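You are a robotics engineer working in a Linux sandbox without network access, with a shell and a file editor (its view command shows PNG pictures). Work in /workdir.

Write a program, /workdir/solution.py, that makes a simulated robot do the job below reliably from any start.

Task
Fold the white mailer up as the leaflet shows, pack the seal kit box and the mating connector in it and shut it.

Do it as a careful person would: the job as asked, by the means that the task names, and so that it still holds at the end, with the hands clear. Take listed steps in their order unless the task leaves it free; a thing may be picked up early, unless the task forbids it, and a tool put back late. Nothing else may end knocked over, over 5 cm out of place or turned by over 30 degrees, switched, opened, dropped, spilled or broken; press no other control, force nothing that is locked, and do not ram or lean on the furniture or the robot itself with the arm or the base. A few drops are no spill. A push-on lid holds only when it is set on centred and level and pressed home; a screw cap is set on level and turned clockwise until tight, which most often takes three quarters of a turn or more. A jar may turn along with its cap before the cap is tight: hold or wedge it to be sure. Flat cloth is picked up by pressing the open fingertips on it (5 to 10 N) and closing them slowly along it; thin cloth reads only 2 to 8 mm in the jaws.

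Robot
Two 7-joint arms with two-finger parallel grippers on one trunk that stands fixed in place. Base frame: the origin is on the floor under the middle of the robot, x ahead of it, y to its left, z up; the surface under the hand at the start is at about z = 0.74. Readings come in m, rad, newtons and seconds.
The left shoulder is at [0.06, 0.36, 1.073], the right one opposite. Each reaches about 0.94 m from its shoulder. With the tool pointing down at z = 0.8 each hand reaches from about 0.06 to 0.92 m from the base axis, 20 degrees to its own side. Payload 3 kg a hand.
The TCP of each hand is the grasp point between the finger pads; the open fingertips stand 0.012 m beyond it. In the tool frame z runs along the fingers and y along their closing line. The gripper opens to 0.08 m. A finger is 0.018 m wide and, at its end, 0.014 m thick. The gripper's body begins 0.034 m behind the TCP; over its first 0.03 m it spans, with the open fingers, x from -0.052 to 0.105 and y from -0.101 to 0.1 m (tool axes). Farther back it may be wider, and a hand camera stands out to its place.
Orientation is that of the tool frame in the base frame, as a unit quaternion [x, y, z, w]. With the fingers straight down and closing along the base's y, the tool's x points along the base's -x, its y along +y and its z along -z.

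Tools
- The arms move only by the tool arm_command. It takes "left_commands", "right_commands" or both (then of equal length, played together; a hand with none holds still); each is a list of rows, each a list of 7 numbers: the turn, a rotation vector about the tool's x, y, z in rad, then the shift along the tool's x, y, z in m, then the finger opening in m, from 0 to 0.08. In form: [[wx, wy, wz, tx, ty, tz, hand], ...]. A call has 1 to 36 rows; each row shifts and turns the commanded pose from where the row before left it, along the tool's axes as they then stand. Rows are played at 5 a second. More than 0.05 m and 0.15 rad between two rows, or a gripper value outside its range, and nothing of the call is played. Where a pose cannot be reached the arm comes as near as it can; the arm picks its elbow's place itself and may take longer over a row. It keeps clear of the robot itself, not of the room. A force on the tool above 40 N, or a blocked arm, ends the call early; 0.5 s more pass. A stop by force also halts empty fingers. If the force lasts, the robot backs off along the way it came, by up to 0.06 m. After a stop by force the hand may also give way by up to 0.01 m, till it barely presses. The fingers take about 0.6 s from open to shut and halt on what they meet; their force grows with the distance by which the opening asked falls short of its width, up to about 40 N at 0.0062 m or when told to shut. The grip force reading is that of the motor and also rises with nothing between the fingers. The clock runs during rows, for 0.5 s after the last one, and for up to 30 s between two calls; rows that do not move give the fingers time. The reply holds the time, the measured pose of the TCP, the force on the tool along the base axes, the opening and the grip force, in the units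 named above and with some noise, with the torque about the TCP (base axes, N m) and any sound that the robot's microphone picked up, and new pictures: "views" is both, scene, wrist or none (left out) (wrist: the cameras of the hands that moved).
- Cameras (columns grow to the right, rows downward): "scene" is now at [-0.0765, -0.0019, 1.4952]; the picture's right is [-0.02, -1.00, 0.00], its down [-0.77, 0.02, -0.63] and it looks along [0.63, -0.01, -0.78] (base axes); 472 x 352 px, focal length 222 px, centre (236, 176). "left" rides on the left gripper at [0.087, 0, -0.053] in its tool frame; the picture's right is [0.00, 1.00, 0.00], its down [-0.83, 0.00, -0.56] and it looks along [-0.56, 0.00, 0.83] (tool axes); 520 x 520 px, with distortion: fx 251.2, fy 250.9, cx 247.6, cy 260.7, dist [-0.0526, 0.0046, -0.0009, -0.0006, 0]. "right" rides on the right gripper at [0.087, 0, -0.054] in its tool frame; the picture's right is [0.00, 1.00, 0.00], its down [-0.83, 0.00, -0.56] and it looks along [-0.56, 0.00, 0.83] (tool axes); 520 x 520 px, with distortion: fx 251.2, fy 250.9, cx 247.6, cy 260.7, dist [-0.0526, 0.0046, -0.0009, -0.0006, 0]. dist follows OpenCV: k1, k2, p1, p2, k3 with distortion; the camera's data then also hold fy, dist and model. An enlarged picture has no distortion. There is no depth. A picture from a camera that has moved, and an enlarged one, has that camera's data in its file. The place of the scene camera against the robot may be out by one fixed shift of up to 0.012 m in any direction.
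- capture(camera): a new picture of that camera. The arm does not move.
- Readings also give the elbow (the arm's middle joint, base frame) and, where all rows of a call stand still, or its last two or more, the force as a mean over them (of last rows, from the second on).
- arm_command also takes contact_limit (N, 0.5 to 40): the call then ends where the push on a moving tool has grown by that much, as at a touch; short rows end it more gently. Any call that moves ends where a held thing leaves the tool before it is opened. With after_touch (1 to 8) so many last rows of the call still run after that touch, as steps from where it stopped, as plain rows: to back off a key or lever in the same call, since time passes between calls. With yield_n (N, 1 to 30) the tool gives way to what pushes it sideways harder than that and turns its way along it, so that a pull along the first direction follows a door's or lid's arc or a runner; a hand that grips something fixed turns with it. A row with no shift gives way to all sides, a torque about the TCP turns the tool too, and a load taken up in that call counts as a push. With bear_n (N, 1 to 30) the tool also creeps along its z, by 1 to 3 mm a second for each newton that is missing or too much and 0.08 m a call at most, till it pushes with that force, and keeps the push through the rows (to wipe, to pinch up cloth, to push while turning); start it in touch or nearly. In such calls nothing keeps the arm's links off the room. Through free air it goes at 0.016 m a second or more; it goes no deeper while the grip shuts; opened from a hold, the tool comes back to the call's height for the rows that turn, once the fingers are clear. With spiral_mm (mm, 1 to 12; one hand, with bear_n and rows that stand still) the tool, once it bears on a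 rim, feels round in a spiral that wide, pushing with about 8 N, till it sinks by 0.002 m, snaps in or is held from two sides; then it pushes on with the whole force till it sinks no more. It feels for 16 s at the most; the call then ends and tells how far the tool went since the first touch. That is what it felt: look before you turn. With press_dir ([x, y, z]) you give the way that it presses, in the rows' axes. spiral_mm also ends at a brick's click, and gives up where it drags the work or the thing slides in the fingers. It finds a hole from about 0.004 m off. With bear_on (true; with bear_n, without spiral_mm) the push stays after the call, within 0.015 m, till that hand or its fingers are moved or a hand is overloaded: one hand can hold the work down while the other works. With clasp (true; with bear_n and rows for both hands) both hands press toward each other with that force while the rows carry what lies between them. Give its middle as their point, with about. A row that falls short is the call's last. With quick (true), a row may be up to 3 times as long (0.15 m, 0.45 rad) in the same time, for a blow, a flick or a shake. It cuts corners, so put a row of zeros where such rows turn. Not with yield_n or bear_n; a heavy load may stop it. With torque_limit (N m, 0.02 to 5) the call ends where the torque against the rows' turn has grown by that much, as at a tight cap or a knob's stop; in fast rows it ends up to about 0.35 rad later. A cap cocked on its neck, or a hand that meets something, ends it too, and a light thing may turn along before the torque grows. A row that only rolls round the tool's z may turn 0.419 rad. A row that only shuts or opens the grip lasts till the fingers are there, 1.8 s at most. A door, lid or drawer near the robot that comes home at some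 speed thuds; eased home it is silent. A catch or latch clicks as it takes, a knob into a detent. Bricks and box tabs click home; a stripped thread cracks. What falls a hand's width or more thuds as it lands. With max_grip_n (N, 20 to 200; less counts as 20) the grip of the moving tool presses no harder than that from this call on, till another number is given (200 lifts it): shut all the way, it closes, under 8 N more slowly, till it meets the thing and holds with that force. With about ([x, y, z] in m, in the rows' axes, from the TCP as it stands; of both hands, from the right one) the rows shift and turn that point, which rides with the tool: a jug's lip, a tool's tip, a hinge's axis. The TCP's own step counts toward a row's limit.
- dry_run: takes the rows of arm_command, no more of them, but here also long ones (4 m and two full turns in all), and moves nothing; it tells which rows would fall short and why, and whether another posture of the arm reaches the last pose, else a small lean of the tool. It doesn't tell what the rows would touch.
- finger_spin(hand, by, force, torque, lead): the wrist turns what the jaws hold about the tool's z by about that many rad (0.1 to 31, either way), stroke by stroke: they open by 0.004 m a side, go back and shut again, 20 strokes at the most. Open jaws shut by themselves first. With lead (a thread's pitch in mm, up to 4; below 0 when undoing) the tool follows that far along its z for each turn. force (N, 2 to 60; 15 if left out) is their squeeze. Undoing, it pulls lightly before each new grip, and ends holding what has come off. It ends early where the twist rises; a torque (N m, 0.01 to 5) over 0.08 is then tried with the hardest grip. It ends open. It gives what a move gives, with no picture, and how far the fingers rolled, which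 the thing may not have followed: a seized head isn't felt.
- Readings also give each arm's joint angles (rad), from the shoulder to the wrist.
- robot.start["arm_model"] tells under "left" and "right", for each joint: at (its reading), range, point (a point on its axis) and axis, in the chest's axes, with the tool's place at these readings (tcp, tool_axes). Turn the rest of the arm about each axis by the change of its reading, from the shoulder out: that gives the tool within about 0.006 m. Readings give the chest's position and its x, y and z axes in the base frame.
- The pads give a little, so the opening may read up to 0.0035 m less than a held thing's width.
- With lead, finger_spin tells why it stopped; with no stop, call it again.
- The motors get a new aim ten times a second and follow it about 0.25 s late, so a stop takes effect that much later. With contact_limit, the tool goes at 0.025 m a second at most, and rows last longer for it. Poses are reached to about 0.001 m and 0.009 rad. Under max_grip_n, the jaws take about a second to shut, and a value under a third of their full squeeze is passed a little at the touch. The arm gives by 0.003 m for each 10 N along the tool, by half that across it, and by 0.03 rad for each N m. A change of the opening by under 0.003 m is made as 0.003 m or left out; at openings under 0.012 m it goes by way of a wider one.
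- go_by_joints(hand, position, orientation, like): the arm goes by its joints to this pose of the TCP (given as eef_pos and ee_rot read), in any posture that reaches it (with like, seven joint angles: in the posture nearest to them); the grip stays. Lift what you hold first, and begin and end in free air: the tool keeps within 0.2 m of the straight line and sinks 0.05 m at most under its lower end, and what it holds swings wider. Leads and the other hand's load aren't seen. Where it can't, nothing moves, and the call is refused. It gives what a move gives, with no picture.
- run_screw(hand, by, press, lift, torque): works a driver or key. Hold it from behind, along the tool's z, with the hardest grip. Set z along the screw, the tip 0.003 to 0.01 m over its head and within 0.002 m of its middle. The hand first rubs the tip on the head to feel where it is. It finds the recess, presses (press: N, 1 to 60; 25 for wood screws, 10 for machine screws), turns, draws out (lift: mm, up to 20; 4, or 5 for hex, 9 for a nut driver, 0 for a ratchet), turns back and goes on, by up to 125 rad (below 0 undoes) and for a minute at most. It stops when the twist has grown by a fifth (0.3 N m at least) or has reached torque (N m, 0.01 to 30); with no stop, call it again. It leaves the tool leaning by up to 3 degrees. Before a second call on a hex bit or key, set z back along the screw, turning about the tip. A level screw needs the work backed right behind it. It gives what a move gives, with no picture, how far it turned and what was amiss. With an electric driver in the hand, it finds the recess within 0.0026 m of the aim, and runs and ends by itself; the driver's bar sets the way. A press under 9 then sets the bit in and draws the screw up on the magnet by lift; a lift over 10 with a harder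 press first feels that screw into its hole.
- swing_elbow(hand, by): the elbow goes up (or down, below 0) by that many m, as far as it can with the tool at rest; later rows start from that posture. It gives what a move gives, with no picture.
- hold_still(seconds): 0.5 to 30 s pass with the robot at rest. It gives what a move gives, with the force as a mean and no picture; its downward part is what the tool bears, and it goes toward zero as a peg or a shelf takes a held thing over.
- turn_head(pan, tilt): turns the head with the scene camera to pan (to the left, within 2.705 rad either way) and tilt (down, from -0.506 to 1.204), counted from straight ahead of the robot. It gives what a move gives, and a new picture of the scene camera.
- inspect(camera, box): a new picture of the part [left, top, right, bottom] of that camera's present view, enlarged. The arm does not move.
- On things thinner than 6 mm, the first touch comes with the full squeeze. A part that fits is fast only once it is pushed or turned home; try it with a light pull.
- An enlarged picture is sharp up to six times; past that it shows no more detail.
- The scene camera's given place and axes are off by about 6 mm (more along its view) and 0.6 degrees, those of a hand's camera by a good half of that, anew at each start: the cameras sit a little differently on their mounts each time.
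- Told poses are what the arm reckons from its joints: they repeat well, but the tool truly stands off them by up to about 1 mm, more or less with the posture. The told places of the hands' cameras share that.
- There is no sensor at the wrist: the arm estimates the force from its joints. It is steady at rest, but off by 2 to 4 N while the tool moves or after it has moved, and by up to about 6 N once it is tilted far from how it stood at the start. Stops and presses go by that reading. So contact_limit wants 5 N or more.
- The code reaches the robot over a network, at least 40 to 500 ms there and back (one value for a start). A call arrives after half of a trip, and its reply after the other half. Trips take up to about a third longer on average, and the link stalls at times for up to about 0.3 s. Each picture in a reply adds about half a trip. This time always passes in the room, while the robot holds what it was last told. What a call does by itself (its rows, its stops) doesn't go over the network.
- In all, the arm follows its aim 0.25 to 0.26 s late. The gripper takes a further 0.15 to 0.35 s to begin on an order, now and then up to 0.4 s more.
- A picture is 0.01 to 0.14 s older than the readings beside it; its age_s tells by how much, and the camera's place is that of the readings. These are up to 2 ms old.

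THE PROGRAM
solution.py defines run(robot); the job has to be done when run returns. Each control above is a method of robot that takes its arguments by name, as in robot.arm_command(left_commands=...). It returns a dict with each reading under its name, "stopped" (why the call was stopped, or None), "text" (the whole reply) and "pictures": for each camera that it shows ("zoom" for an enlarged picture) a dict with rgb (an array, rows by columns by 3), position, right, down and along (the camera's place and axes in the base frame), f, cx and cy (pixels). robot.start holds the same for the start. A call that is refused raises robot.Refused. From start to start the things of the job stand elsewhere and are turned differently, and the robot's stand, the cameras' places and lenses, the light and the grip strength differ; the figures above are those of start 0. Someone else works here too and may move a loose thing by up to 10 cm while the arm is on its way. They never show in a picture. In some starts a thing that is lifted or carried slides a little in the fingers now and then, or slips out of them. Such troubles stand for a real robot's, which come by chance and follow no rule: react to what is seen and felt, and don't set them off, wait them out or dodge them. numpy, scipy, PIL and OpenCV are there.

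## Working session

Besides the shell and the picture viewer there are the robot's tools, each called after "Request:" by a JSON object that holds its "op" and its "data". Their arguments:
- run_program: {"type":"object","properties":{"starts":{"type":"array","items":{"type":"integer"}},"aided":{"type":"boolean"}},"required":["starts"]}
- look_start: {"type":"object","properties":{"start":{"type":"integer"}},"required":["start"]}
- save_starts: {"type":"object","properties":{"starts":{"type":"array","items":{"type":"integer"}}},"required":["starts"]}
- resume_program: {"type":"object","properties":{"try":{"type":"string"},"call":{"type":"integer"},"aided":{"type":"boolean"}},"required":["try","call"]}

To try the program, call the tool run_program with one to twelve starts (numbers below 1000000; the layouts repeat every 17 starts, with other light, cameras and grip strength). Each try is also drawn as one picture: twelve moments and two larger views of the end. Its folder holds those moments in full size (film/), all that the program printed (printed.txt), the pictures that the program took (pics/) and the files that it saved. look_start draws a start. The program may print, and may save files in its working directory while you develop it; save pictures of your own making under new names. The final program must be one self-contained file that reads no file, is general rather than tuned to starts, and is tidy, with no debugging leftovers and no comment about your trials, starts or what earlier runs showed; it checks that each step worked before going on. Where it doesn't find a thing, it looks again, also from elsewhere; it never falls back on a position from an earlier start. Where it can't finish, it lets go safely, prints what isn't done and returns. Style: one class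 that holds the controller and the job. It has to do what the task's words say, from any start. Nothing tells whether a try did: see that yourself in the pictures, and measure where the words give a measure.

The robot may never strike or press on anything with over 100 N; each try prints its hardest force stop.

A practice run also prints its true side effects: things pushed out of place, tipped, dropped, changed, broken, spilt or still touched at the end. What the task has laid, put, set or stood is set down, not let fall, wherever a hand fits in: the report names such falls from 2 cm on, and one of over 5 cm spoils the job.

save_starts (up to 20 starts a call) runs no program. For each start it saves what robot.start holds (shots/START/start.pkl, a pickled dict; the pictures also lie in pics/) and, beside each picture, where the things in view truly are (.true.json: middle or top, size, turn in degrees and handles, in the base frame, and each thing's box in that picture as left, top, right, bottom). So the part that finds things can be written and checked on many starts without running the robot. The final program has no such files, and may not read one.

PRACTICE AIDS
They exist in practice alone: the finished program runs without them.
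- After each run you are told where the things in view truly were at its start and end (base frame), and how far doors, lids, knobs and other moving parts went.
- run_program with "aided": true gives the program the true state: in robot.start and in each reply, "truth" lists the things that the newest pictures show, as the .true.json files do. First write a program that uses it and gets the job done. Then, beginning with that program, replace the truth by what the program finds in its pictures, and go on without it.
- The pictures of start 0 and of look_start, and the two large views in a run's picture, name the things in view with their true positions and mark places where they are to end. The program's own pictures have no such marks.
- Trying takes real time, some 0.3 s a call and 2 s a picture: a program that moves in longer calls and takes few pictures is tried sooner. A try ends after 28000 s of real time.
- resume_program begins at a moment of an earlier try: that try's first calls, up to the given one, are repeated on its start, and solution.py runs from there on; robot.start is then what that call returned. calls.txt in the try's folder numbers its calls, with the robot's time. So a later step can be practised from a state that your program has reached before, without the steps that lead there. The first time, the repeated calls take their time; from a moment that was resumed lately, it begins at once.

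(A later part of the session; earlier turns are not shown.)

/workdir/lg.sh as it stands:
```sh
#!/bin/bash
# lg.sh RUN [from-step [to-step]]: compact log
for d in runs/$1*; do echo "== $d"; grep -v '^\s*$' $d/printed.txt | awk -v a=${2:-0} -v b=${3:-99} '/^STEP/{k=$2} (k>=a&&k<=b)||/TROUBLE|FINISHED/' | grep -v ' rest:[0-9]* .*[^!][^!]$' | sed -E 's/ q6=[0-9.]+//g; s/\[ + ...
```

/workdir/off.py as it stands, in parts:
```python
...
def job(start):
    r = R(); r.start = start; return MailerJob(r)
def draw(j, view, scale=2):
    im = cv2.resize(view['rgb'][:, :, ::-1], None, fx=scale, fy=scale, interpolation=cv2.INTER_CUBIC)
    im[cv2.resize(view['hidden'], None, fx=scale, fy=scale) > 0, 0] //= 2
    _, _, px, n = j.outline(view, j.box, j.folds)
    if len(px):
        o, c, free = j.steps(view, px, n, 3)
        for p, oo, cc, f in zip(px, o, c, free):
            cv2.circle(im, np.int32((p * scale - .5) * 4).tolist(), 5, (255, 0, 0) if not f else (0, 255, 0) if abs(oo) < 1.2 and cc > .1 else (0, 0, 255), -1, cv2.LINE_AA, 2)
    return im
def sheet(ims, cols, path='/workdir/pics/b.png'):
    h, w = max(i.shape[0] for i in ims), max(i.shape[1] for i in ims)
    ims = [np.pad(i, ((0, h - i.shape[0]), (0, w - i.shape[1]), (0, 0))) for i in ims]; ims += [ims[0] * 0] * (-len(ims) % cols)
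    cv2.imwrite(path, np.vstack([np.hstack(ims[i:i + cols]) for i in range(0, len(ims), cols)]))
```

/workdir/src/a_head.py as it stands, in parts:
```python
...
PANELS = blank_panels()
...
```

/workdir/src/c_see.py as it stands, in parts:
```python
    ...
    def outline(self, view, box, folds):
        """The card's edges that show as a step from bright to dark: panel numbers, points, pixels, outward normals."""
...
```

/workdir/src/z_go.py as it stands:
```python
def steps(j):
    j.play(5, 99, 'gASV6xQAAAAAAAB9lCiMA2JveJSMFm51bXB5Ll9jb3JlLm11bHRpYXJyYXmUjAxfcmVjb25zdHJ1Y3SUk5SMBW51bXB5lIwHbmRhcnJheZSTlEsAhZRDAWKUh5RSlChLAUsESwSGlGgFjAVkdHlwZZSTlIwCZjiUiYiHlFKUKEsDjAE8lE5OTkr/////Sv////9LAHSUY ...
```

```bash
cd /workdir; W=215 ./lg.sh 058 5 8 | sed -E 's/the commanded pose.*//; s/g=0.0 //; s/ @//' 
```

```text
== runs/058_start7
STEP 5 fold_side ['left'] call 84 t=233
 #85 [237] take_front_wall:691 l: e=[-1 0 0] F=[-1 -1 -1] g=45.0 z=108.6 q=[0.5 0.2 0.4 2.5 2. 0. -2.7] | bw=80 fw=77 off(0.5,-1.0,0.1)
 #86 [241] take_front_wall:692 l: e=[-1 0 1] F=[0 -1 2] g=3.0 z=50.6 q=[0.2 0.4 0.7 2.5 1.5 0. -2.3] | bw=78 fw=88 off(-0.2,-0.1,0.2)
 #87 [243] carry:614 l: e=[0 0 1] F=[0 0 0] g=3.0 z=50.4 | bw=72 fw=88 off(-37.9,76.5,0.2)
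 #88 [248] fold_ears:725 r: e=[0 0 1] F=[3 -2 0] z=37.5 | bw=72 fw=88 off(0.4,0.2,0.4)
 #89 [251] fold_ears:726 r: e=[1 0 1] F=[3 0 0] z=40.5 | bw=84 be+=101 fw=88 off(0.4,0.0,0.1)
 #91 [260] fold_ears:727 r: e=[2 0 3] F=[4 -3 4] z=39.0 q=[0.4 0.6 0.1 2.4 0.4 -0.3 0.2] | bw=80 be+=54 fw=88 off(-1.8,2.2,1.6)
 #92 [263] fold_ears:729 r: e=[1 0 1] F=[2 -3 0] z=35.4 q=[0.7 0.6 0. 2.3 0.6 -0.2 0.2] | bw=77 be+=150 fw=88 off(0.0,1.0,0.5)
 #94 [283] fold_ears:731 r: e=[1 0 1] F=[1 -1 2] z=31.5 q=[0. 0.4 0.6 2.5 0.9 0.1 -0.3] | bw=71 be+=86 fw=88 off(0.2,0.2,0.2)
 #95 [287] fold_ears:733 r: e=[0 -1 0] F=[1 -1 -1] z=33.5 | bw=71 be+=86 fw=88 fe+=154 off(0.0,0.0,0)
 #97 [306] fold_ears:735 r: e=[1 0 1] F=[0 0 -1] z=103.8 | bw=71 be+=86 fw=88 off(0.2,0.2,0.2)
 #98 [311] straighten_back_wall:743 r: e=[1 -1 0] F=[3 -1 -1] z=120.2 | bw=71 be+=86 fw=88 off(0.1,0.0,0)
 #99 [317] straighten_back_wall:744 r: e=[1 0 1] F=[1 -2 -1] z=123.5 | bw=79 be+=86 fw=88 off(0.1,0.0,0)
 #100 [318] fold_side:793 r: e=[2 0 1] F=[2 -1 -1] z=131.0 | bw=78 be+=86 fw=88 off(0.0,0.9,0.3)
#101 look1 fold_side moved=2.3 at=[521.9 19.1] -90 off(-0.9,-1.9,-0.1) back=80/78 front ear+=107/91 back ear+=100/86 | bw=78 be+=86 fw=88
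 #102 [321] fold_side_wall:761 l: e=[0 0 2] F=[0 0 2] g=3.0 z=54.8 r: e=[1 0 1] F=[2 -1 2] z=16.2 | bw=78 fw=88 o-=3 off(-0.9,0.1,-0.1) tilt=4
 #103 [323] fold_side_wall:762 r: e=[3 1 1] F=[6 0 -1] z=11.3 | bw=78 fw=88 off(-2.9,0.1,-0.1) tilt=4
 #104 [324] fold_side_wall:763 l: e=[-1 1 2] F=[-4 -1 2] g=3.0 z=51.8 r: e=[3 1 1] F=[5 -1 -1] z=34.4 | bw=78 be+=86 fw=88 i+=12 o+=11 t+=12 off(-0.9,1.1,-0.1)
 #105 [330] fold_side_wall:764 r: e=[2 0 1] F=[3 0 -1] z=104.1 | fw=89 i+=6 t+=10 off(0.3,0.1,-0.2) tilt=1
 #106 [332] fold_side_wall:765 r: e=[1 1 3] F=[-1 -1 2] g=56.4 z=76.9 | bw=77 fw=88 i+=13 t+=40 off(0.1,0.3,0.1)
 #107 [336] fold_side_wall:768 r: e=[1 0 2] F=[-2 0 2] g=27.6 z=32.1 | bw=78 be+=92 fw=88 i+=93 t+=62 off(1.3,0.1,-0.1)
 #108 [338] fold_side_wall:771 r: e=[1 0 1] F=[-2 0 -2] g=9.0 z=34.8 | bw=78 fw=88 i+=121 t+=58 off(1.3,0.1,-0.1) tilt=1
 #109 [340] fold_side_wall:774 r: e=[0 0 0] F=[0 -6 21] g=13.8 z=25.7 | bw=79 fw=88 i+=121 t+=52 off(1.1,0.1,-0.1)
 #110 [343] fold_side_wall:774 r: e=[0 0 0] F=[3 -5 21] g=9.0 z=25.4 | bw=80 fw=88 i+=122 t+=57 off(0.7,0.3,0.3)
 #111 [345] fold_side_wall:774 r: e=[0 0 0] F=[4 -5 21] g=11.4 z=24.9 | bw=80 fw=88 i+=116 t+=61 off(0.5,0.3,0.3)
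 #112 [347] fold_side_wall:778 r: e=[0 0 0] F=[2 -4 20] g=36.6 z=24.4 | bw=81 fw=88 i+=96 t+=66 off(0.5,0.9,0.3)
 #113 [349] fold_side_wall:778 r: e=[0 0 0] F=[4 -4 22] g=9.3 z=24.0 | bw=82 fw=88 i+=110 t+=70 off(0.1,0.9,0.1)
 #114 [351] fold_side_wall:774 r: e=[0 0 0] F=[2 -4 22] g=11.4 z=24.1 | bw=82 fw=88 i+=110 t+=69 off(0.1,0.9,0.1)
 #115 [354] fold_side_wall:774 r: e=[0 0 0] F=[1 -4 22] g=9.3 z=24.0 | bw=82 fw=88 i+=109 t+=71 off(0.1,0.9,0.1)
 #116 [356] fold_side_wall:774 r: e=[0 0 0] F=[-1 -4 21] g=11.4 z=23.0 | bw=83 fw=88 i+=100 t+=80 off(-0.1,0.9,0.3) !! heard: click, click
 #117 [358] fold_side_wall:779 r: e=[0 0 0] F=[0 0 0] g=30.3 z=23.2 | bw=88 fw=88 i+=100 t+=80 off(0.3,0.1,-0.1)
 #118 [361] fold_side_wall:780 r: e=[1 -2 -9] F=[-1 0 -1] g=30.3 z=124.4 | bw=88 fw=88 i+=100 t+=80 off(0.1,0.1,-0.1)
 #121 [367] leave_front_wall:698 l: e=[0 1 1] F=[0 0 -1] g=36.0 z=160.3 | bw=88 fw=88 t+=80 off(0.9,0.1,-0.1)
#123 look2 fold_side moved=2.1 at=[523.7 18.3] -90 off(-0.1,-1.7,-0.2) lid=-1/nan | i+=100 t+=80
STEP 6 fold_side ['right'] call 123 t=370
 #124 [374] take_front_wall:691 r: e=[0 0 0] F=[-3 -1 0] g=45.3 z=109.2 | bw=88 fw=88 i-=100 t-=80 off(-0.2,-1.7,0.2)
 #125 [378] take_front_wall:692 r: e=[-1 0 0] F=[0 -1 -1] g=3.0 z=49.3 | bw=88 fw=89 i-=100 t-=80 off(-0.9,-0.9,-0.2) tilt=1
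 #126 [380] carry:614 r: e=[0 0 0] F=[-1 0 -1] g=3.0 z=49.4 | bw=88 fw=89 i-=100 t-=80 off(1.4,-4.5,-0.2) tilt=1
 #127 [384] fold_ears:725 l: e=[0 1 2] F=[2 1 -2] z=39.0 | bw=88 fw=89 i-=100 t-=80 off(-0.4,-0.8,-0.4) tilt=1
 #128 [388] fold_ears:726 l: e=[0 1 2] F=[3 2 -3] z=40.1 | bw=90 be+=100 fw=90 i-=100 t-=80 off(-1.0,-0.6,0.2) tilt=1
 #130 [397] fold_ears:727 l: e=[2 0 2] F=[5 1 0] z=33.6 q=[0.3 0.6 0.2 2.5 0.2 -0.4 0.3] | be+=52 fw=89 i-=100 t-=80 w+=5 off(-2.4,0,0.6)
 #131 [399] fold_ears:729 l: e=[1 0 1] F=[2 -1 -1] z=27.3 q=[0.5 0.6 0.1 2.4 0.4 -0.3 0.3] | bw=86 be+=131 fw=88 i-=100 t-=79 w+=104 off(-6.0,4.8,4.5)
 #133 [420] fold_ears:731 l: e=[1 1 2] F=[0 0 0] z=32.8 q=[-0.4 0.5 0.8 2.7 0.1 0. 0.2] | bw=88 be+=79 fw=88 i-=100 t-=79 off(-0.8,-1.0,0)
 #134 [423] fold_ears:733 l: e=[1 1 2] F=[3 2 -2] z=35.0 q=[-0.1 0.6 0.6 2.4 0.1 0.1 0.3] | bw=89 be+=79 fw=89 fe+=149 i-=100 t-=79 w+=116 off(-1.8,-0.2,0.4)
 #136 [442] fold_ears:735 l: e=[1 0 1] F=[0 0 -1] z=104.3 | be+=79 fw=88 i-=100 t-=79 w+=69 off(-0.7,-1.0,0)
 #137 [445] fold_side:793 l: e=[1 1 2] F=[0 2 -1] z=131.6 | bw=88 be+=79 fw=88 i-=100 t-=79 off(-0.9,-1.0,0)
#138 look3 fold_side moved=1.9 at=[520.8 19.2] -90 off(-0.1,-1.8,0.4) back=64/88 front ear+=107/89 back ear+=77/79 | bw=88 be+=79 fw=88 i-=100 t-=79
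 #139 [448] fold_side_wall:761 r: e=[0 0 0] F=[0 -1 -1] g=3.0 z=53.1 l: e=[1 1 2] F=[-1 0 0] z=16.9 | bw=88 fw=88 i-=100 t-=79 off(-1.2,-0.6,0.2) tilt=5
 #140 [450] fold_side_wall:762 l: e=[0 1 1] F=[1 2 -1] z=11.4 | bw=88 fw=88 i-=100 t-=79 off(-1.2,-0.6,0.2) tilt=5
 #141 [452] fold_side_wall:763 r: e=[0 1 0] F=[-1 -1 0] g=3.0 z=49.5 l: e=[0 0 1] F=[0 3 -4] z=34.6 | bw=88 be+=79 fw=88 i+=8 i-=100 o+=16 t+=9 t-=79 off(0.0,0.2,-0.2)
 #142 [457] fold_side_wall:764 l: e=[1 1 3] F=[4 -1 -2] z=105.5 | fw=89 i+=4 i-=100 t+=5 t-=79 w+=91 off(-0.8,-0.1,0.1) tilt=1
 #143 [459] fold_side_wall:765 l: e=[1 1 3] F=[3 -1 2] g=55.8 z=77.5 | fw=89 i+=13 i-=100 t+=37 t-=79 w+=164 off(-1.2,-0.8,0.4)
 #144 [463] fold_side_wall:768 l: e=[0 1 3] F=[-1 0 4] g=27.3 z=32.8 | fw=88 i+=54 i-=100 t+=99 t-=79 w+=139 off(-1.2,0.2,0.4)
 #145 [465] fold_side_wall:771 l: e=[-1 0 2] F=[-6 -1 0] g=18.9 z=36.5 | fw=88 i+=72 i-=100 t-=79 w+=128 off(3.7,0.2,-0.3) tilt=1
 #146 [468] fold_side_wall:774 l: e=[0 0 0] F=[-2 -9 23] g=18.9 z=32.7 | fw=88 i+=72 i-=100 t-=79 w+=130 off(1.9,-0.1,0.1)
 #147 [470] fold_side_wall:774 l: e=[0 0 0] F=[-2 -9 23] g=18.9 z=32.7 | fw=88 i+=73 i-=100 t-=79 w+=130 off(1.9,-0.1,0.1)
 #148 [472] fold_side_wall:774 l: e=[0 0 0] F=[-2 -9 22] g=18.9 z=32.7 | fw=88 i+=74 i-=100 t-=79 w+=129 off(1.9,-0.1,0.1)
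 #149 [474] fold_side_wall:778 l: e=[0 0 0] F=[3 -9 22] g=36.0 z=21.9 | fw=88 i+=69 i-=100 t+=94 t-=79 w+=123 off(-0.5,0.2,-0.2)
 #150 [476] fold_side_wall:778 l: e=[0 0 0] F=[-5 -4 20] g=19.8 z=22.5 | fw=88 i+=82 i-=100 t+=85 t-=79 w+=132 off(0.6,0.4,0.2)
 #151 [480] fold_side_wall:771 l: e=[3 -1 -9] F=[-6 -1 1] g=9.3 z=24.8 | fw=88 i+=106 i-=100 t+=74 t-=79 w+=126 off(2.6,-1.1,-0.5)
 #152 [482] fold_side_wall:774 l: e=[0 0 0] F=[-1 -7 22] g=11.4 z=21.8 | fw=88 i-=100 t-=79 w+=126 off(1.8,-0.8,-0.3) !! heard: click, click
 #153 [485] fold_side_wall:774 l: e=[0 0 0] F=[-3 -6 25] g=9.6 z=22.0 | fw=88 i-=100 t-=79 w+=127 off(1.2,-0.1,0.1)
 #154 [487] fold_side_wall:774 l: e=[0 0 0] F=[-4 -3 20] g=11.7 z=22.0 | fw=88 i-=100 t-=79 w+=127 off(1.2,-0.1,0.1)
 #155 [489] fold_side_wall:779 l: e=[0 0 0] F=[1 0 1] g=29.7 z=22.2 | fw=88 i-=100 t-=79 w+=126 off(-0.8,-0.1,0.1)
 #156 [492] fold_side_wall:780 l: e=[3 -1 -8] F=[0 1 -2] g=29.7 z=123.6 | bw=89 fw=89 i-=100 t-=79 off(-0.6,0.1,0.2)
 #159 [498] leave_front_wall:698 r: e=[0 1 -1] F=[1 -1 0] g=36.0 z=158.9 | bw=89 fw=89 i-=100 t-=79 w+=81 off(-0.4,-0.8,-0.2)
 LOOK FAILED
#165 look6 fold_side moved=None at=[520.8 19.2] -90 off(-0.2,-0.8,-0.2) lid=-1/nan | i-=100 t-=79 w+=81
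STEP 7 pack ['seal kit box'] call 165 t=501
#166 spot seal kit box scene [497.1 418.4] [1.1 -2.6 4.6] (0.749, 0, ([-402.2, -19.4]))
 #167 [508] pick:810 l: e=[0 0 0] F=[1 0 -1] g=79.8 z=199.9 | i+=100 t+=79 w-=81 off(0,0,0.0)
 #168 [510] hand_views:318 l: e=[0 0 1] F=[2 -1 -2] g=79.8 z=85.7 | i+=100 t+=79 w-=81 off(0,0,0.0)
#169 spot seal kit box left [500.9 421.2] [4.9 0.2 0.2] (0.749, 0, ([-402.2, -19.4]))
 #170 [511] pick:822 l: e=[0 0 0] F=[0 0 0] g=79.8 z=31.9 | i+=100 t+=79 w-=81 off(0,0,0.0)
 #171 [513] pick:823 l: e=[0 0 0] F=[-1 0 3] g=79.8 z=6.8 | i+=100 t+=79 w-=81 off(0,0,0.0)
 #172 [516] pick:824 l: e=[0 0 0] F=[-1 0 3] g=46.8 z=6.8 | i+=100 t+=79 w-=81 off(0,0,0.0)
 #173 [517] pick:826 l: e=[0 -1 0] F=[0 -1 0] g=46.8 z=31.5 | i+=100 t+=79 w-=81 off(0,0,0.0)
 #174 [519] pack:850 l: e=[1 -1 0] F=[-1 -1 0] g=46.8 z=34.9 | bw=89 fw=89 t+=79 w-=81 off(0.2,0,0)
#175 look7 pack moved=1.9 at=[521.5 19.1] -90 off(0.3,-1.5,0.2) | bw=89 fw=89 t+=79 w-=81
 #176 [525] put:835 l: e=[0 0 0] F=[1 0 1] g=25.8 z=41.0 | bw=89 fw=89 i+=100 t+=79 t-=92 w-=93 off(80.5,8.4,-8.5) !! stopped in row 21 (left hand): the held thing left the tool; 
 #177 [527] put:837 l: e=[0 0 0] F=[0 0 0] g=54.3 z=41.1 | bw=89 fw=89 i+=100 t+=79 t-=92 w-=92 off(80.8,8.4,-8.5)
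 #178 [529] lift:608 l: e=[0 0 -1] F=[1 0 -1] g=54.3 z=134.8 | bw=89 fw=89 i+=100 t+=79 t-=92 w-=88 off(81.3,8.3,-8.8)
#179 spot seal kit box left [518.5 78.1] [2.5 0.1 0.9] (0.749, 180, ([-58.9, -5.1]))
 #180 [530] pack:856 l: e=[0 0 0] F=[3 1 1] g=54.3 z=165.9 | fw=89 t+=79 t-=92 w-=88 off(81.1,8.4,-8.6)
STEP 8 pack ['mating connector'] call 181 t=532
#182 spot mating connector scene [499. -402.8] [5. 2.2 -6.3] (0.75, 0, ([423.9, -30.3]))
 #183 [534] pick:810 r: e=[0 0 0] F=[0 0 1] g=54.0 z=200.2 | i+=100 t+=79 t-=92 w-=88 off(81.2,8.3,-8.6)
 #184 [536] hand_views:318 r: e=[0 0 1] F=[1 0 1] g=54.0 z=85.9 | bw=89 fw=89 i+=100 t+=79 t-=92 w-=88 off(81.1,8.4,-8.7)
#185 spot mating connector right [499.3 -404.5] [5.3 0.5 -0.6] (0.75, 0, ([423.9, -30.3]))
 #186 [537] pick:822 r: e=[0 0 0] F=[0 0 1] g=54.0 z=32.3 | bw=89 fw=89 i+=100 t+=79 t-=92 w-=88 off(81.2,8.4,-8.7)
 #187 [539] pick:823 r: e=[0 0 0] F=[0 0 2] g=54.0 z=4.4 | bw=89 fw=89 i+=100 t+=79 t-=92 w-=88 off(81.2,8.4,-8.7)
 #188 [542] pick:824 r: e=[0 0 0] F=[0 0 2] g=19.8 z=4.5 | bw=89 fw=89 i+=100 t+=79 t-=92 w-=88 off(81.2,8.4,-8.7)
 #189 [543] pick:826 r: e=[0 0 0] F=[1 -1 -2] g=19.8 z=29.3 | bw=89 fw=89 i+=100 t+=79 t-=92 w-=88 off(81.2,8.4,-8.7)
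 #190 [545] pack:850 r: e=[0 0 0] F=[1 -1 -1] g=19.8 z=34.8 | bw=89 fw=89 i+=100 t+=79 t-=92 w-=88 off(81.2,8.4,-8.7)
#193 look9 pack moved=92.9 at=[531.9 -61.4] -98 off(0.8,-1.4,0.2) | bw=89 fw=89 i+=100 t+=79 t-=92 w-=88
 #194 [550] put:835 r: e=[0 1 0] F=[1 -1 0] g=19.8 z=31.9 | bw=89 fw=89 i+=100 t+=79 t-=92 w-=88 off(0.8,-1.4,0.2)
 #195 [552] put:836 r: e=[0 0 0] F=[1 -1 1] g=19.8 z=23.1 | bw=89 fw=89 i+=100 t+=79 t-=92 w-=88 off(0.8,-1.4,0.2) !! stopped in row 2 (right hand): the force on the tool changed by as much as was asked; the command
 #196 [554] put:837 r: e=[0 0 0] F=[1 -1 1] g=27.9 z=23.1 | bw=89 fw=89 i+=100 t+=79 t-=92 w-=88 off(0.8,-1.4,0.2)
 #197 [555] lift:608 r: e=[0 -1 0] F=[1 -1 -1] g=27.9 z=117.9 | bw=89 fw=89 i+=100 t+=79 t-=92 w-=88 off(0.8,-1.4,0.2)
#198 spot mating connector right [519.7 -90.4] [1.7 0.6 0.6] (0.753, 0, ([31.3, -9.4]))
 #199 [557] pack:856 r: e=[0 0 0] F=[-1 1 -1] g=27.9 z=148.2 | bw=89 fw=89 i+=100 t+=79 t-=92 w-=88 off(0.7,-1.4,0.2)
TROUBLE a move ended early (stopped in row 24 (left hand): the force on the tool passed its limit at 50 N (the readings are from after the stop); 
```

```bash
cd /workdir && W=200 ./lg.sh 058 9 10 | sed -E 's/the commanded pose.*//; s/g=0.0 //; s/ i[+-]=100 t[+-]=79//; s/ t[+-]=9[12]//; s/bw=(89|9[01]) //; s/fw=(89|9[01]) //' 
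```

```text
== runs/058_start7
STEP 9 fold_flaps [] call 201 t=560
#202 look10 fold_flaps moved=0.4 at=[531.9 -61.3] -98 off(-0.8,-1.3,-0.1) | i-=100 t-=79 w+=88
 #203 [564] take_front_wall:691 r: e=[0 0 0] F=[-2 -1 -1] g=45.0 z=109.5 | i-=100 t-=79 w+=88 off(-0.8,-1.3,-0.1)
 #204 [568] take_front_wall:692 r: e=[0 0 0] F=[-1 -2 1] g=3.0 z=49.4 | i-=100 t-=79 off(-0.5,-1.2,-0.3) tilt=2
 #205 [572] fold_tuck:870 l: e=[0 1 0] F=[0 1 0] z=218.4 | w+=88 off(-0.8,-1.3,-0.1) tilt=1
 #206 [576] fold_tuck:871 l: e=[0 1 6] F=[1 -1 10] g=62.1 z=157.9 | fw=88 i-=100 lid=10 t-=79 tf=109 w+=88 off(-1.3,-1.1,-0.2)
 #208 [596] fold_tuck:873 l: e=[0 0 1] F=[-2 1 0] g=50.1 z=232.0 | tf=68 w+=88 off(-1.2,-0.8,-0.1) tilt=1
 #209 [604] fold_wing:885 l: e=[1 0 0] F=[2 3 -3] z=124.5 | i-=100 t-=79 w+=88 off(-1.2,-0.9,0) tilt=1
 #210 [609] fold_wing:886 l: e=[1 0 0] F=[4 0 -1] z=127.0 q=[0.4 0.5 0.1 2.2 2.3 1. 0.3] | i-=100 lid=-4 t-=79 tf=67 w+=165 off(-2.7,0.3,1.2)
 #212 [634] fold_wing:888 l: e=[0 0 1] F=[1 2 -1] z=134.4 | i-=100 t-=79 w+=98 off(-1.3,-1.1,-0.3)
 #214 [641] leave_front_wall:698 r: e=[0 0 -1] F=[0 0 -1] g=36.0 z=158.2 | i-=100 t-=79 tf=67 w+=98 off(-1.1,-1.3,-0.1)
#216 look11 fold_flaps moved=0.7 at=[532.3 -61.7] -98 off(-0.8,-1.8,-0.2) lid=-0/-1 tuck=68/67 wing+=102/98 | i-=100 t-=79 tf=67 w+=98
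 #217 [647] fold_flaps:904 l: e=[0 -1 1] F=[0 1 0] g=80.1 z=158.6 | t+=79 tf=67 w-=98 off(0.8,-1.8,0.2)
 #218 [652] fold_flaps:905 l: e=[-1 0 1] F=[0 -2 -1] g=9.6 z=48.7 | tf=67 w-=101 off(-0.3,-1.8,0.2)
 #219 [657] fold_wing:885 r: e=[0 0 -1] F=[4 0 2] z=123.4 | w-=101 off(0,-1.5,0.1)
 #220 [663] fold_wing:886 r: e=[1 0 0] F=[6 -4 -1] z=127.2 q=[0. 0.4 0.2 2.5 2.5 1.1 0.1] | i+=100 lid=-4 t+=79 tf=67 w+=161 w-=103 off(-1.6,1.6,1.9) tilt=1
 #222 [687] fold_wing:888 r: e=[0 -1 0] F=[2 -2 -1] z=133.6 | w+=97 w-=101 off(-0.1,-0.9,0.4)
 #224 [696] carry:614 l: e=[-1 0 0] F=[0 0 0] g=9.6 z=48.5 | tf=67 w-=101 off(-59.7,-32.1,-76.6)
 #225 [700] fold_flaps:909 l: e=[-1 -1 1] F=[1 0 -2] g=80.1 z=158.8 | tf=67 w+=97 w-=98 off(0.0,-2.4,-0.1)
#228 look12 fold_flaps moved=3.6 at=[511.4 3.1] -175 off(1.7,0.6,-0.3) lid=-0/-1 tuck=71/67 wing+=99/97 wing-=122/98 | tf=67 w+=97 w-=98
STEP 10 shut [] call 228 t=707
 #229 [712] shut:927 l: e=[0 1 0] F=[-2 0 0] g=39.9 z=208.5 r: e=[0 0 0] F=[2 4 0] g=80.1 z=171.5 | tf=67 w+=97 w-=98 off(1.7,0.5,-0.2)
 #230 [717] shut:929 l: e=[0 0 1] F=[-2 1 2] g=39.9 z=152.1 | i+=100 lid=7 t+=79 tf=96 w+=97 w-=98 off(3.1,-3.2,0.2)
#231 look13 shut moved=5.0 at=[510.2 7.3] -175 off(2.3,1.1,-0.2) lid=9/7 | i+=100 lid=7 t+=79 tf=96 w+=97 w-=98
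 #232 [721] shut:932 r: e=[0 0 0] F=[1 4 0] g=80.1 z=91.3 | i+=100 lid=4 t+=79 tf=64 w+=97 w-=98 off(3.1,-31.1,-0.4)
 #233 [726] shut:934 l: e=[0 0 0] F=[-1 1 1] g=39.9 z=103.2 r: e=[0 0 0] F=[0 2 -1] g=80.1 z=81.8 | tf=64 w+=96 w-=98 off(1.7,-68.5,0.0) tilt=1 !! stopped in row 24 (left hand
TROUBLE a move ended early (stopped in row 24 (left hand): the force on the tool passed its limit at 50 N (the readings are from after the stop); 
```

```bash
cd /workdir && cat > t.py <<'E'
exec(open('off.py').read())
ims=[]
def load(f):
    d=pickle.load(open(f,'rb')); v=d['view']; v['grey']=np.float32(v['rgb'].mean(2))
    j=job(pickle.load(open('shots/12/start.pkl','rb'))); j.box,j.folds,j.far=d['box'],d['folds'],d['far']
    return j,v,d
for f in sys.argv[1:]:
    j,v,d=load(glob.glob('runs/'+f+'.pkl')[0])
    if d['truth']: j.box=d['truth'][0]; j.folds={**j.folds,**d['truth'][1]}
    ims.append(draw(j,v,1.4))
sheet(ims,3)
E
sed -i 's/def draw(j, view, scale=2)/def draw(j, view, scale=2)/' off.py; cp t.py show.py; python3 show.py 057_start7/look06 057_start7/look07 058*/look01 058*/look02 058*/look03 058*/look07
```

```text
(no output)
```

View /workdir/pics/b.png

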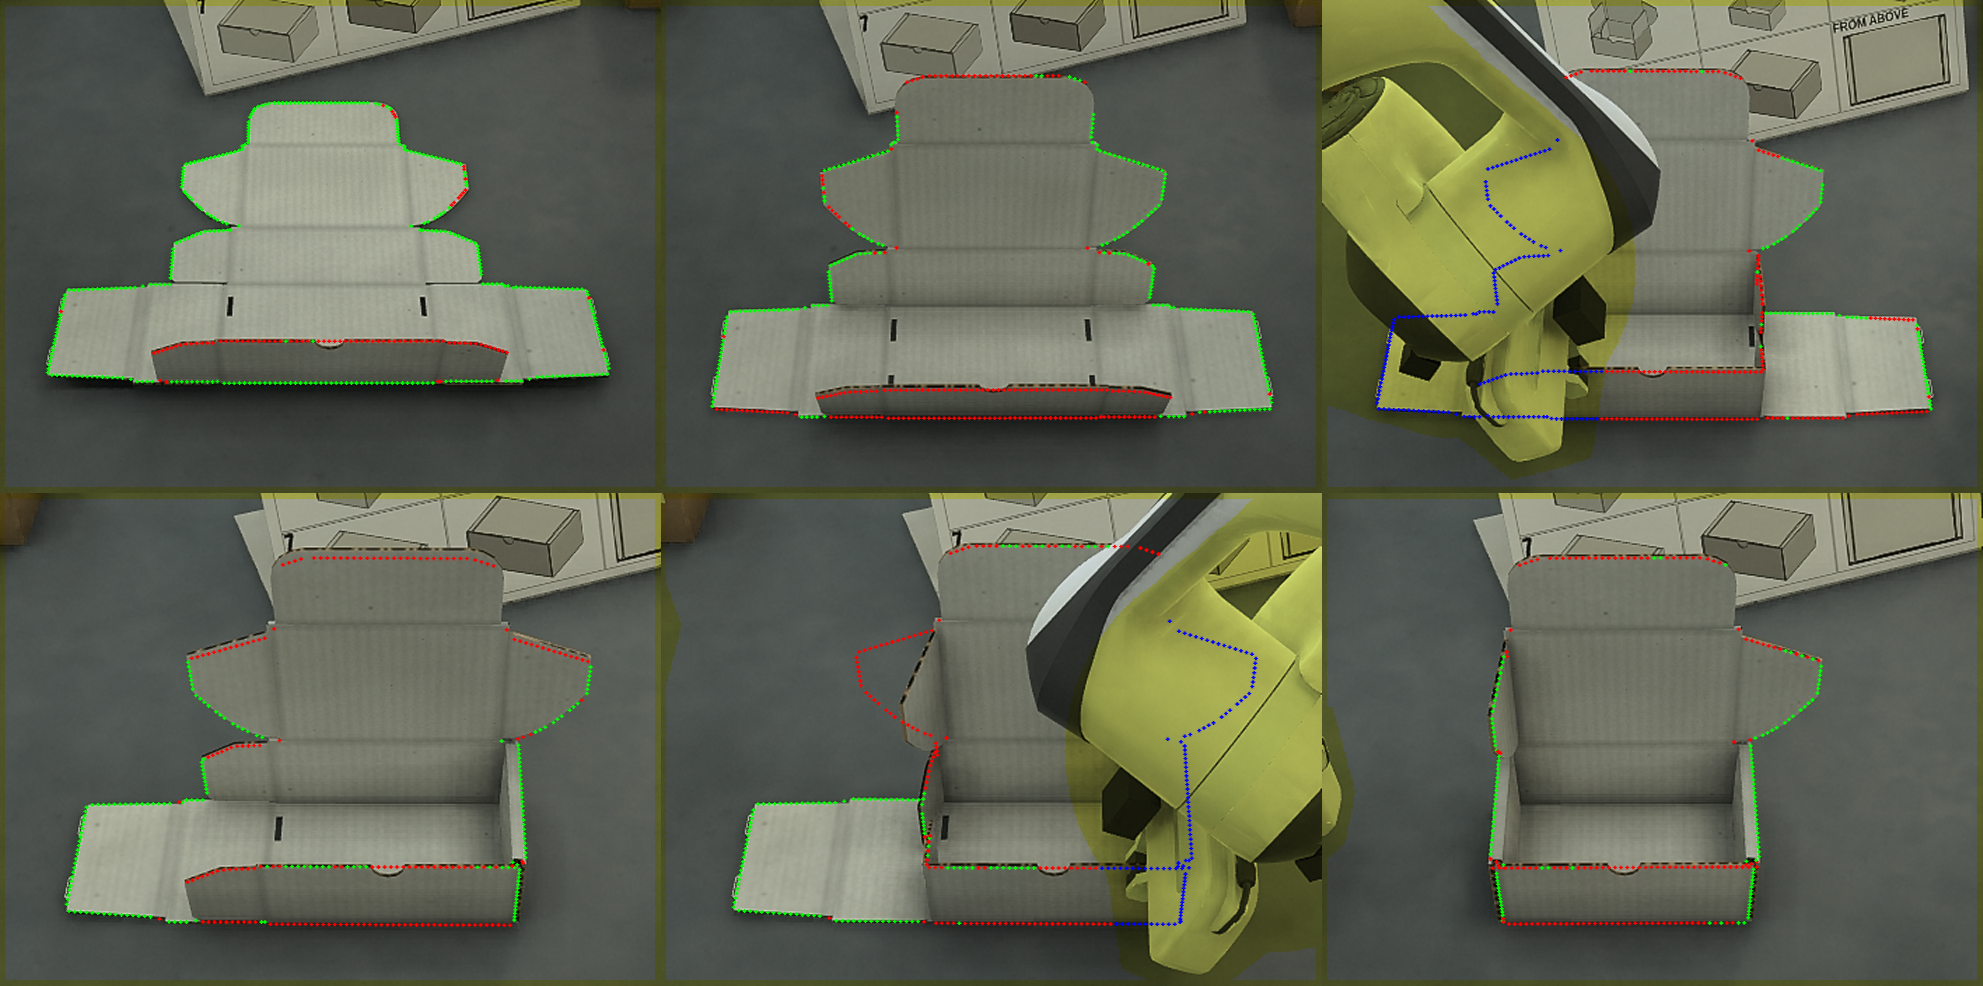

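```bash
cd /workdir && cat > t.py <<'E'
exec(open('show.py').read().split('for f in sys')[0])
names=list(PANELS)
for f in sys.argv[1:]:
    j,v,d=load(glob.glob('runs/'+f+'.pkl')[0])
    j.box=d['truth'][0]; j.folds={**j.folds,**d['truth'][1]}
    n,p,px,nr=j.outline(v,j.box,j.folds); o,c,free=j.steps(v,px,nr,4)
    mm=np.linalg.norm(v['pose'][:3,3]-j.box[:3,3])/v['f']
    print(f,'mm/px %.2f'%mm,{k:round(a) for k,a in j.folds.items() if k in('front','back','lid','tuck','tip')})
    out=[]
    for k in np.unique(n):
        for nm,dv in (('U',(0,-1)),('D',(0,1)),('L',(-1,0)),('R',(1,0))):
            m=(n==k)&free&(nr@dv>.72)
            if m.sum()>5: out.append(f"{names[k]}.{nm}:{np.median(o[m]):.1f}/{np.median(c[m]):.2f}")
    print('   ',*out)
E
python3 t.py 057_start7/look05 057_start7/look07 057_start4/look04 057_start4/look06 057_start4/look08 058*/look07 058*/look10 058*/look11 058*/look12; python3 - <<'E'
import pickle,cv2,numpy as np
ims=[]
for f,(y0,x0) in (('058_start7/look07',(235,100)),('058_start7/look11',(30,100)),('058_start7/look12',(60,120))):
    v=pickle.load(open(f'/workdir/runs/{f}.pkl','rb'))['view']['rgb']
    ims.append(cv2.resize(v[:,:,::-1],None,fx=1.5,fy=1.5,interpolation=cv2.INTER_CUBIC)[:,120:600])
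cv2.imwrite('/workdir/pics/a.png',np.hstack(ims))
E
```

```text
057_start7/look05 mm/px 1.30 {'tuck': 0, 'lid': 0, 'front': 0}
    front.R:-0.6/0.68 tuck.U:0.8/0.68 tuck.D:-0.6/0.95 tuck.L:0.4/0.81 front ear-.U:0.6/0.61 front ear-.R:-0.2/0.62 back ear-.U:0.5/0.67 back ear-.L:0.9/0.75 wing-.U:1.1/0.76 wing-.L:0.4/0.76 inner-.U:0.6/0.68 inner-.L:0.2/0.68 inner-.R:-0.3/0.66 front ear+.D:-0.8/0.85 front ear+.R:-1.1/0.90 back ear+.D:-0.9/0.83 back ear+.L:0.7/0.80 wing+.D:-0.1/0.88 wing+.L:0.5/0.87 wing+.R:-0.3/0.93 inner+.D:-1.0/0.89 inner+.L:1.2/0.84 inner+.R:-1.6/0.87
057_start7/look07 mm/px 1.15 {'tuck': 2, 'lid': 0, 'front': 77, 'tip': 0, 'back': 80}
    front.U:1.7/-0.13 front.D:-2.1/0.56 tuck.U:-1.5/0.11 tuck.L:1.0/0.39 tuck.R:-0.4/0.29 front ear-.U:1.4/-0.14 front ear-.D:-1.8/0.51 back ear-.U:0.8/0.41 back ear-.R:-0.4/0.40 wing-.U:-0.9/0.25 wing-.D:0.7/0.34 wing-.R:0.4/0.25 inner-.U:0.6/0.64 inner-.D:-1.1/1.00 inner-.R:-0.1/0.67 front ear+.U:2.6/-0.29 front ear+.D:-2.0/0.53 back ear+.U:1.1/0.50 back ear+.L:-0.1/0.52 wing+.U:-0.4/0.42 wing+.D:0.8/0.44 wing+.L:1.2/0.40 inner+.U:0.9/0.74 inner+.D:-1.5/0.93 inner+.L:0.0/0.74
057_start4/look04 mm/px 1.23 {'lid': 0, 'back': 0, 'tuck': 0, 'front': 0}
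    front.L:-1.1/0.79 tuck.U:-0.3/0.63 tuck.D:0.8/0.78 tuck.R:0.9/0.68 front ear-.U:-0.3/0.69 front ear-.L:-1.0/0.71 back ear-.U:-0.5/0.68 back ear-.R:0.8/0.70 wing-.U:0.2/0.65 wing-.L:-0.1/0.74 wing-.R:0.6/0.63 inner-.U:-0.4/0.65 inner-.L:-1.5/0.75 inner-.R:1.0/0.74 front ear+.D:0.3/1.11 front ear+.L:-0.5/1.02 back ear+.D:0.4/1.02 back ear+.R:1.2/0.88 wing+.D:1.3/0.99 wing+.R:0.9/0.97 inner+.D:0.3/0.95 inner+.L:-0.9/1.00 inner+.R:0.5/0.95
057_start4/look06 mm/px 1.17 {'lid': 0, 'back': 80, 'tuck': 0, 'front': 77, 'tip': 0}
    front.U:-0.0/-0.24 front.D:-0.3/0.58 tuck.U:-3.6/0.09 tuck.L:0.1/0.43 tuck.R:0.9/0.41 front ear-.U:0.4/-0.35 front ear-.D:0.2/0.61 back ear-.U:-0.4/0.55 back ear-.L:-0.8/0.51 wing-.U:-1.7/0.46 wing-.D:1.5/0.49 wing-.L:0.5/0.47 inner-.U:-0.4/0.69 inner-.D:-0.0/0.96 inner-.L:-0.9/0.62 front ear+.U:-0.2/-0.33 front ear+.D:0.7/0.52 back ear+.U:-0.2/0.41 back ear+.R:0.7/0.40 wing+.U:-0.9/0.32 wing+.D:2.1/0.38 wing+.R:1.7/0.32 inner+.U:-0.6/0.66 inner+.D:0.5/1.02 inner+.R:0.5/0.70
057_start4/look08 mm/px 1.01 {'lid': 1, 'back': 89, 'tuck': 0, 'front': 90, 'tip': 0}
    front.U:-1.0/-0.01 front.D:-0.1/0.45 front.R:0.9/0.73 tuck.U:3.5/0.54 tuck.L:-1.2/0.31 tuck.R:0.7/0.22 front ear-.U:-0.3/-0.29 front ear-.D:-0.2/0.61 back ear-.U:0.5/0.55 back ear-.L:-1.1/0.42 wing-.U:2.1/0.48 wing-.D:-0.2/0.43 wing-.L:-0.7/0.40 inner-.U:-0.3/0.73 inner-.D:-0.2/1.15 inner-.L:-0.7/0.68 wing+.U:1.6/0.15 wing+.D:1.4/0.19 wing+.R:1.2/0.14 top+.R:1.0/0.61
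058*/look07 mm/px 1.01 {'tuck': 2, 'lid': -1, 'front': 89, 'tip': 0, 'back': 89}
    front.U:1.3/0.12 front.D:-1.4/0.51 front.L:0.5/0.72 front.R:-0.4/0.81 tuck.U:1.0/-0.01 wing-.L:0.5/0.46 top-.L:0.8/0.61 wing+.U:2.0/0.14 wing+.D:0.6/0.21 wing+.R:0.2/0.16 top+.R:-0.1/0.60
058*/look10 mm/px 1.05 {'tuck': 1, 'lid': 0, 'front': 89, 'tip': 0, 'back': 89}
    front.U:0.9/0.21 front.D:-1.2/0.43 front.L:1.0/0.80 front.R:-0.6/0.77 tuck.U:0.6/0.16 wing-.U:0.9/0.12 wing-.D:0.4/0.17 wing-.R:-0.2/0.12 top-.R:-0.5/0.59 wing+.L:1.0/0.36 top+.L:1.2/0.51
058*/look11 mm/px 0.91 {'tuck': 67, 'lid': -1, 'front': 89, 'tip': 0, 'back': 89}
    front.U:1.3/0.35 front.D:-1.4/0.45 front.L:1.2/0.74 front.R:-0.8/0.82 lid.L:-0.6/-0.06 tuck.D:1.4/1.11 wing-.U:1.1/0.14 wing-.D:0.2/0.09 wing-.R:-0.5/0.12 top-.R:-0.7/0.57 top+.L:1.6/0.51
058*/look12 mm/px 1.02 {'tuck': 67, 'lid': -1, 'front': 90, 'tip': 0, 'back': 89}
    base.L:3.0/0.57 tuck.D:0.8/0.89 tuck.L:3.0/0.74 tuck.R:-1.3/0.56 front ear-.L:0.5/0.04 wing-.L:3.6/0.04 outer-.U:2.3/0.50 top-.U:0.2/0.51 wing+.U:2.6/0.31 wing+.R:-0.2/0.22 outer+.D:-1.7/0.43 outer+.L:0.2/0.70 outer+.R:-0.7/0.40
```

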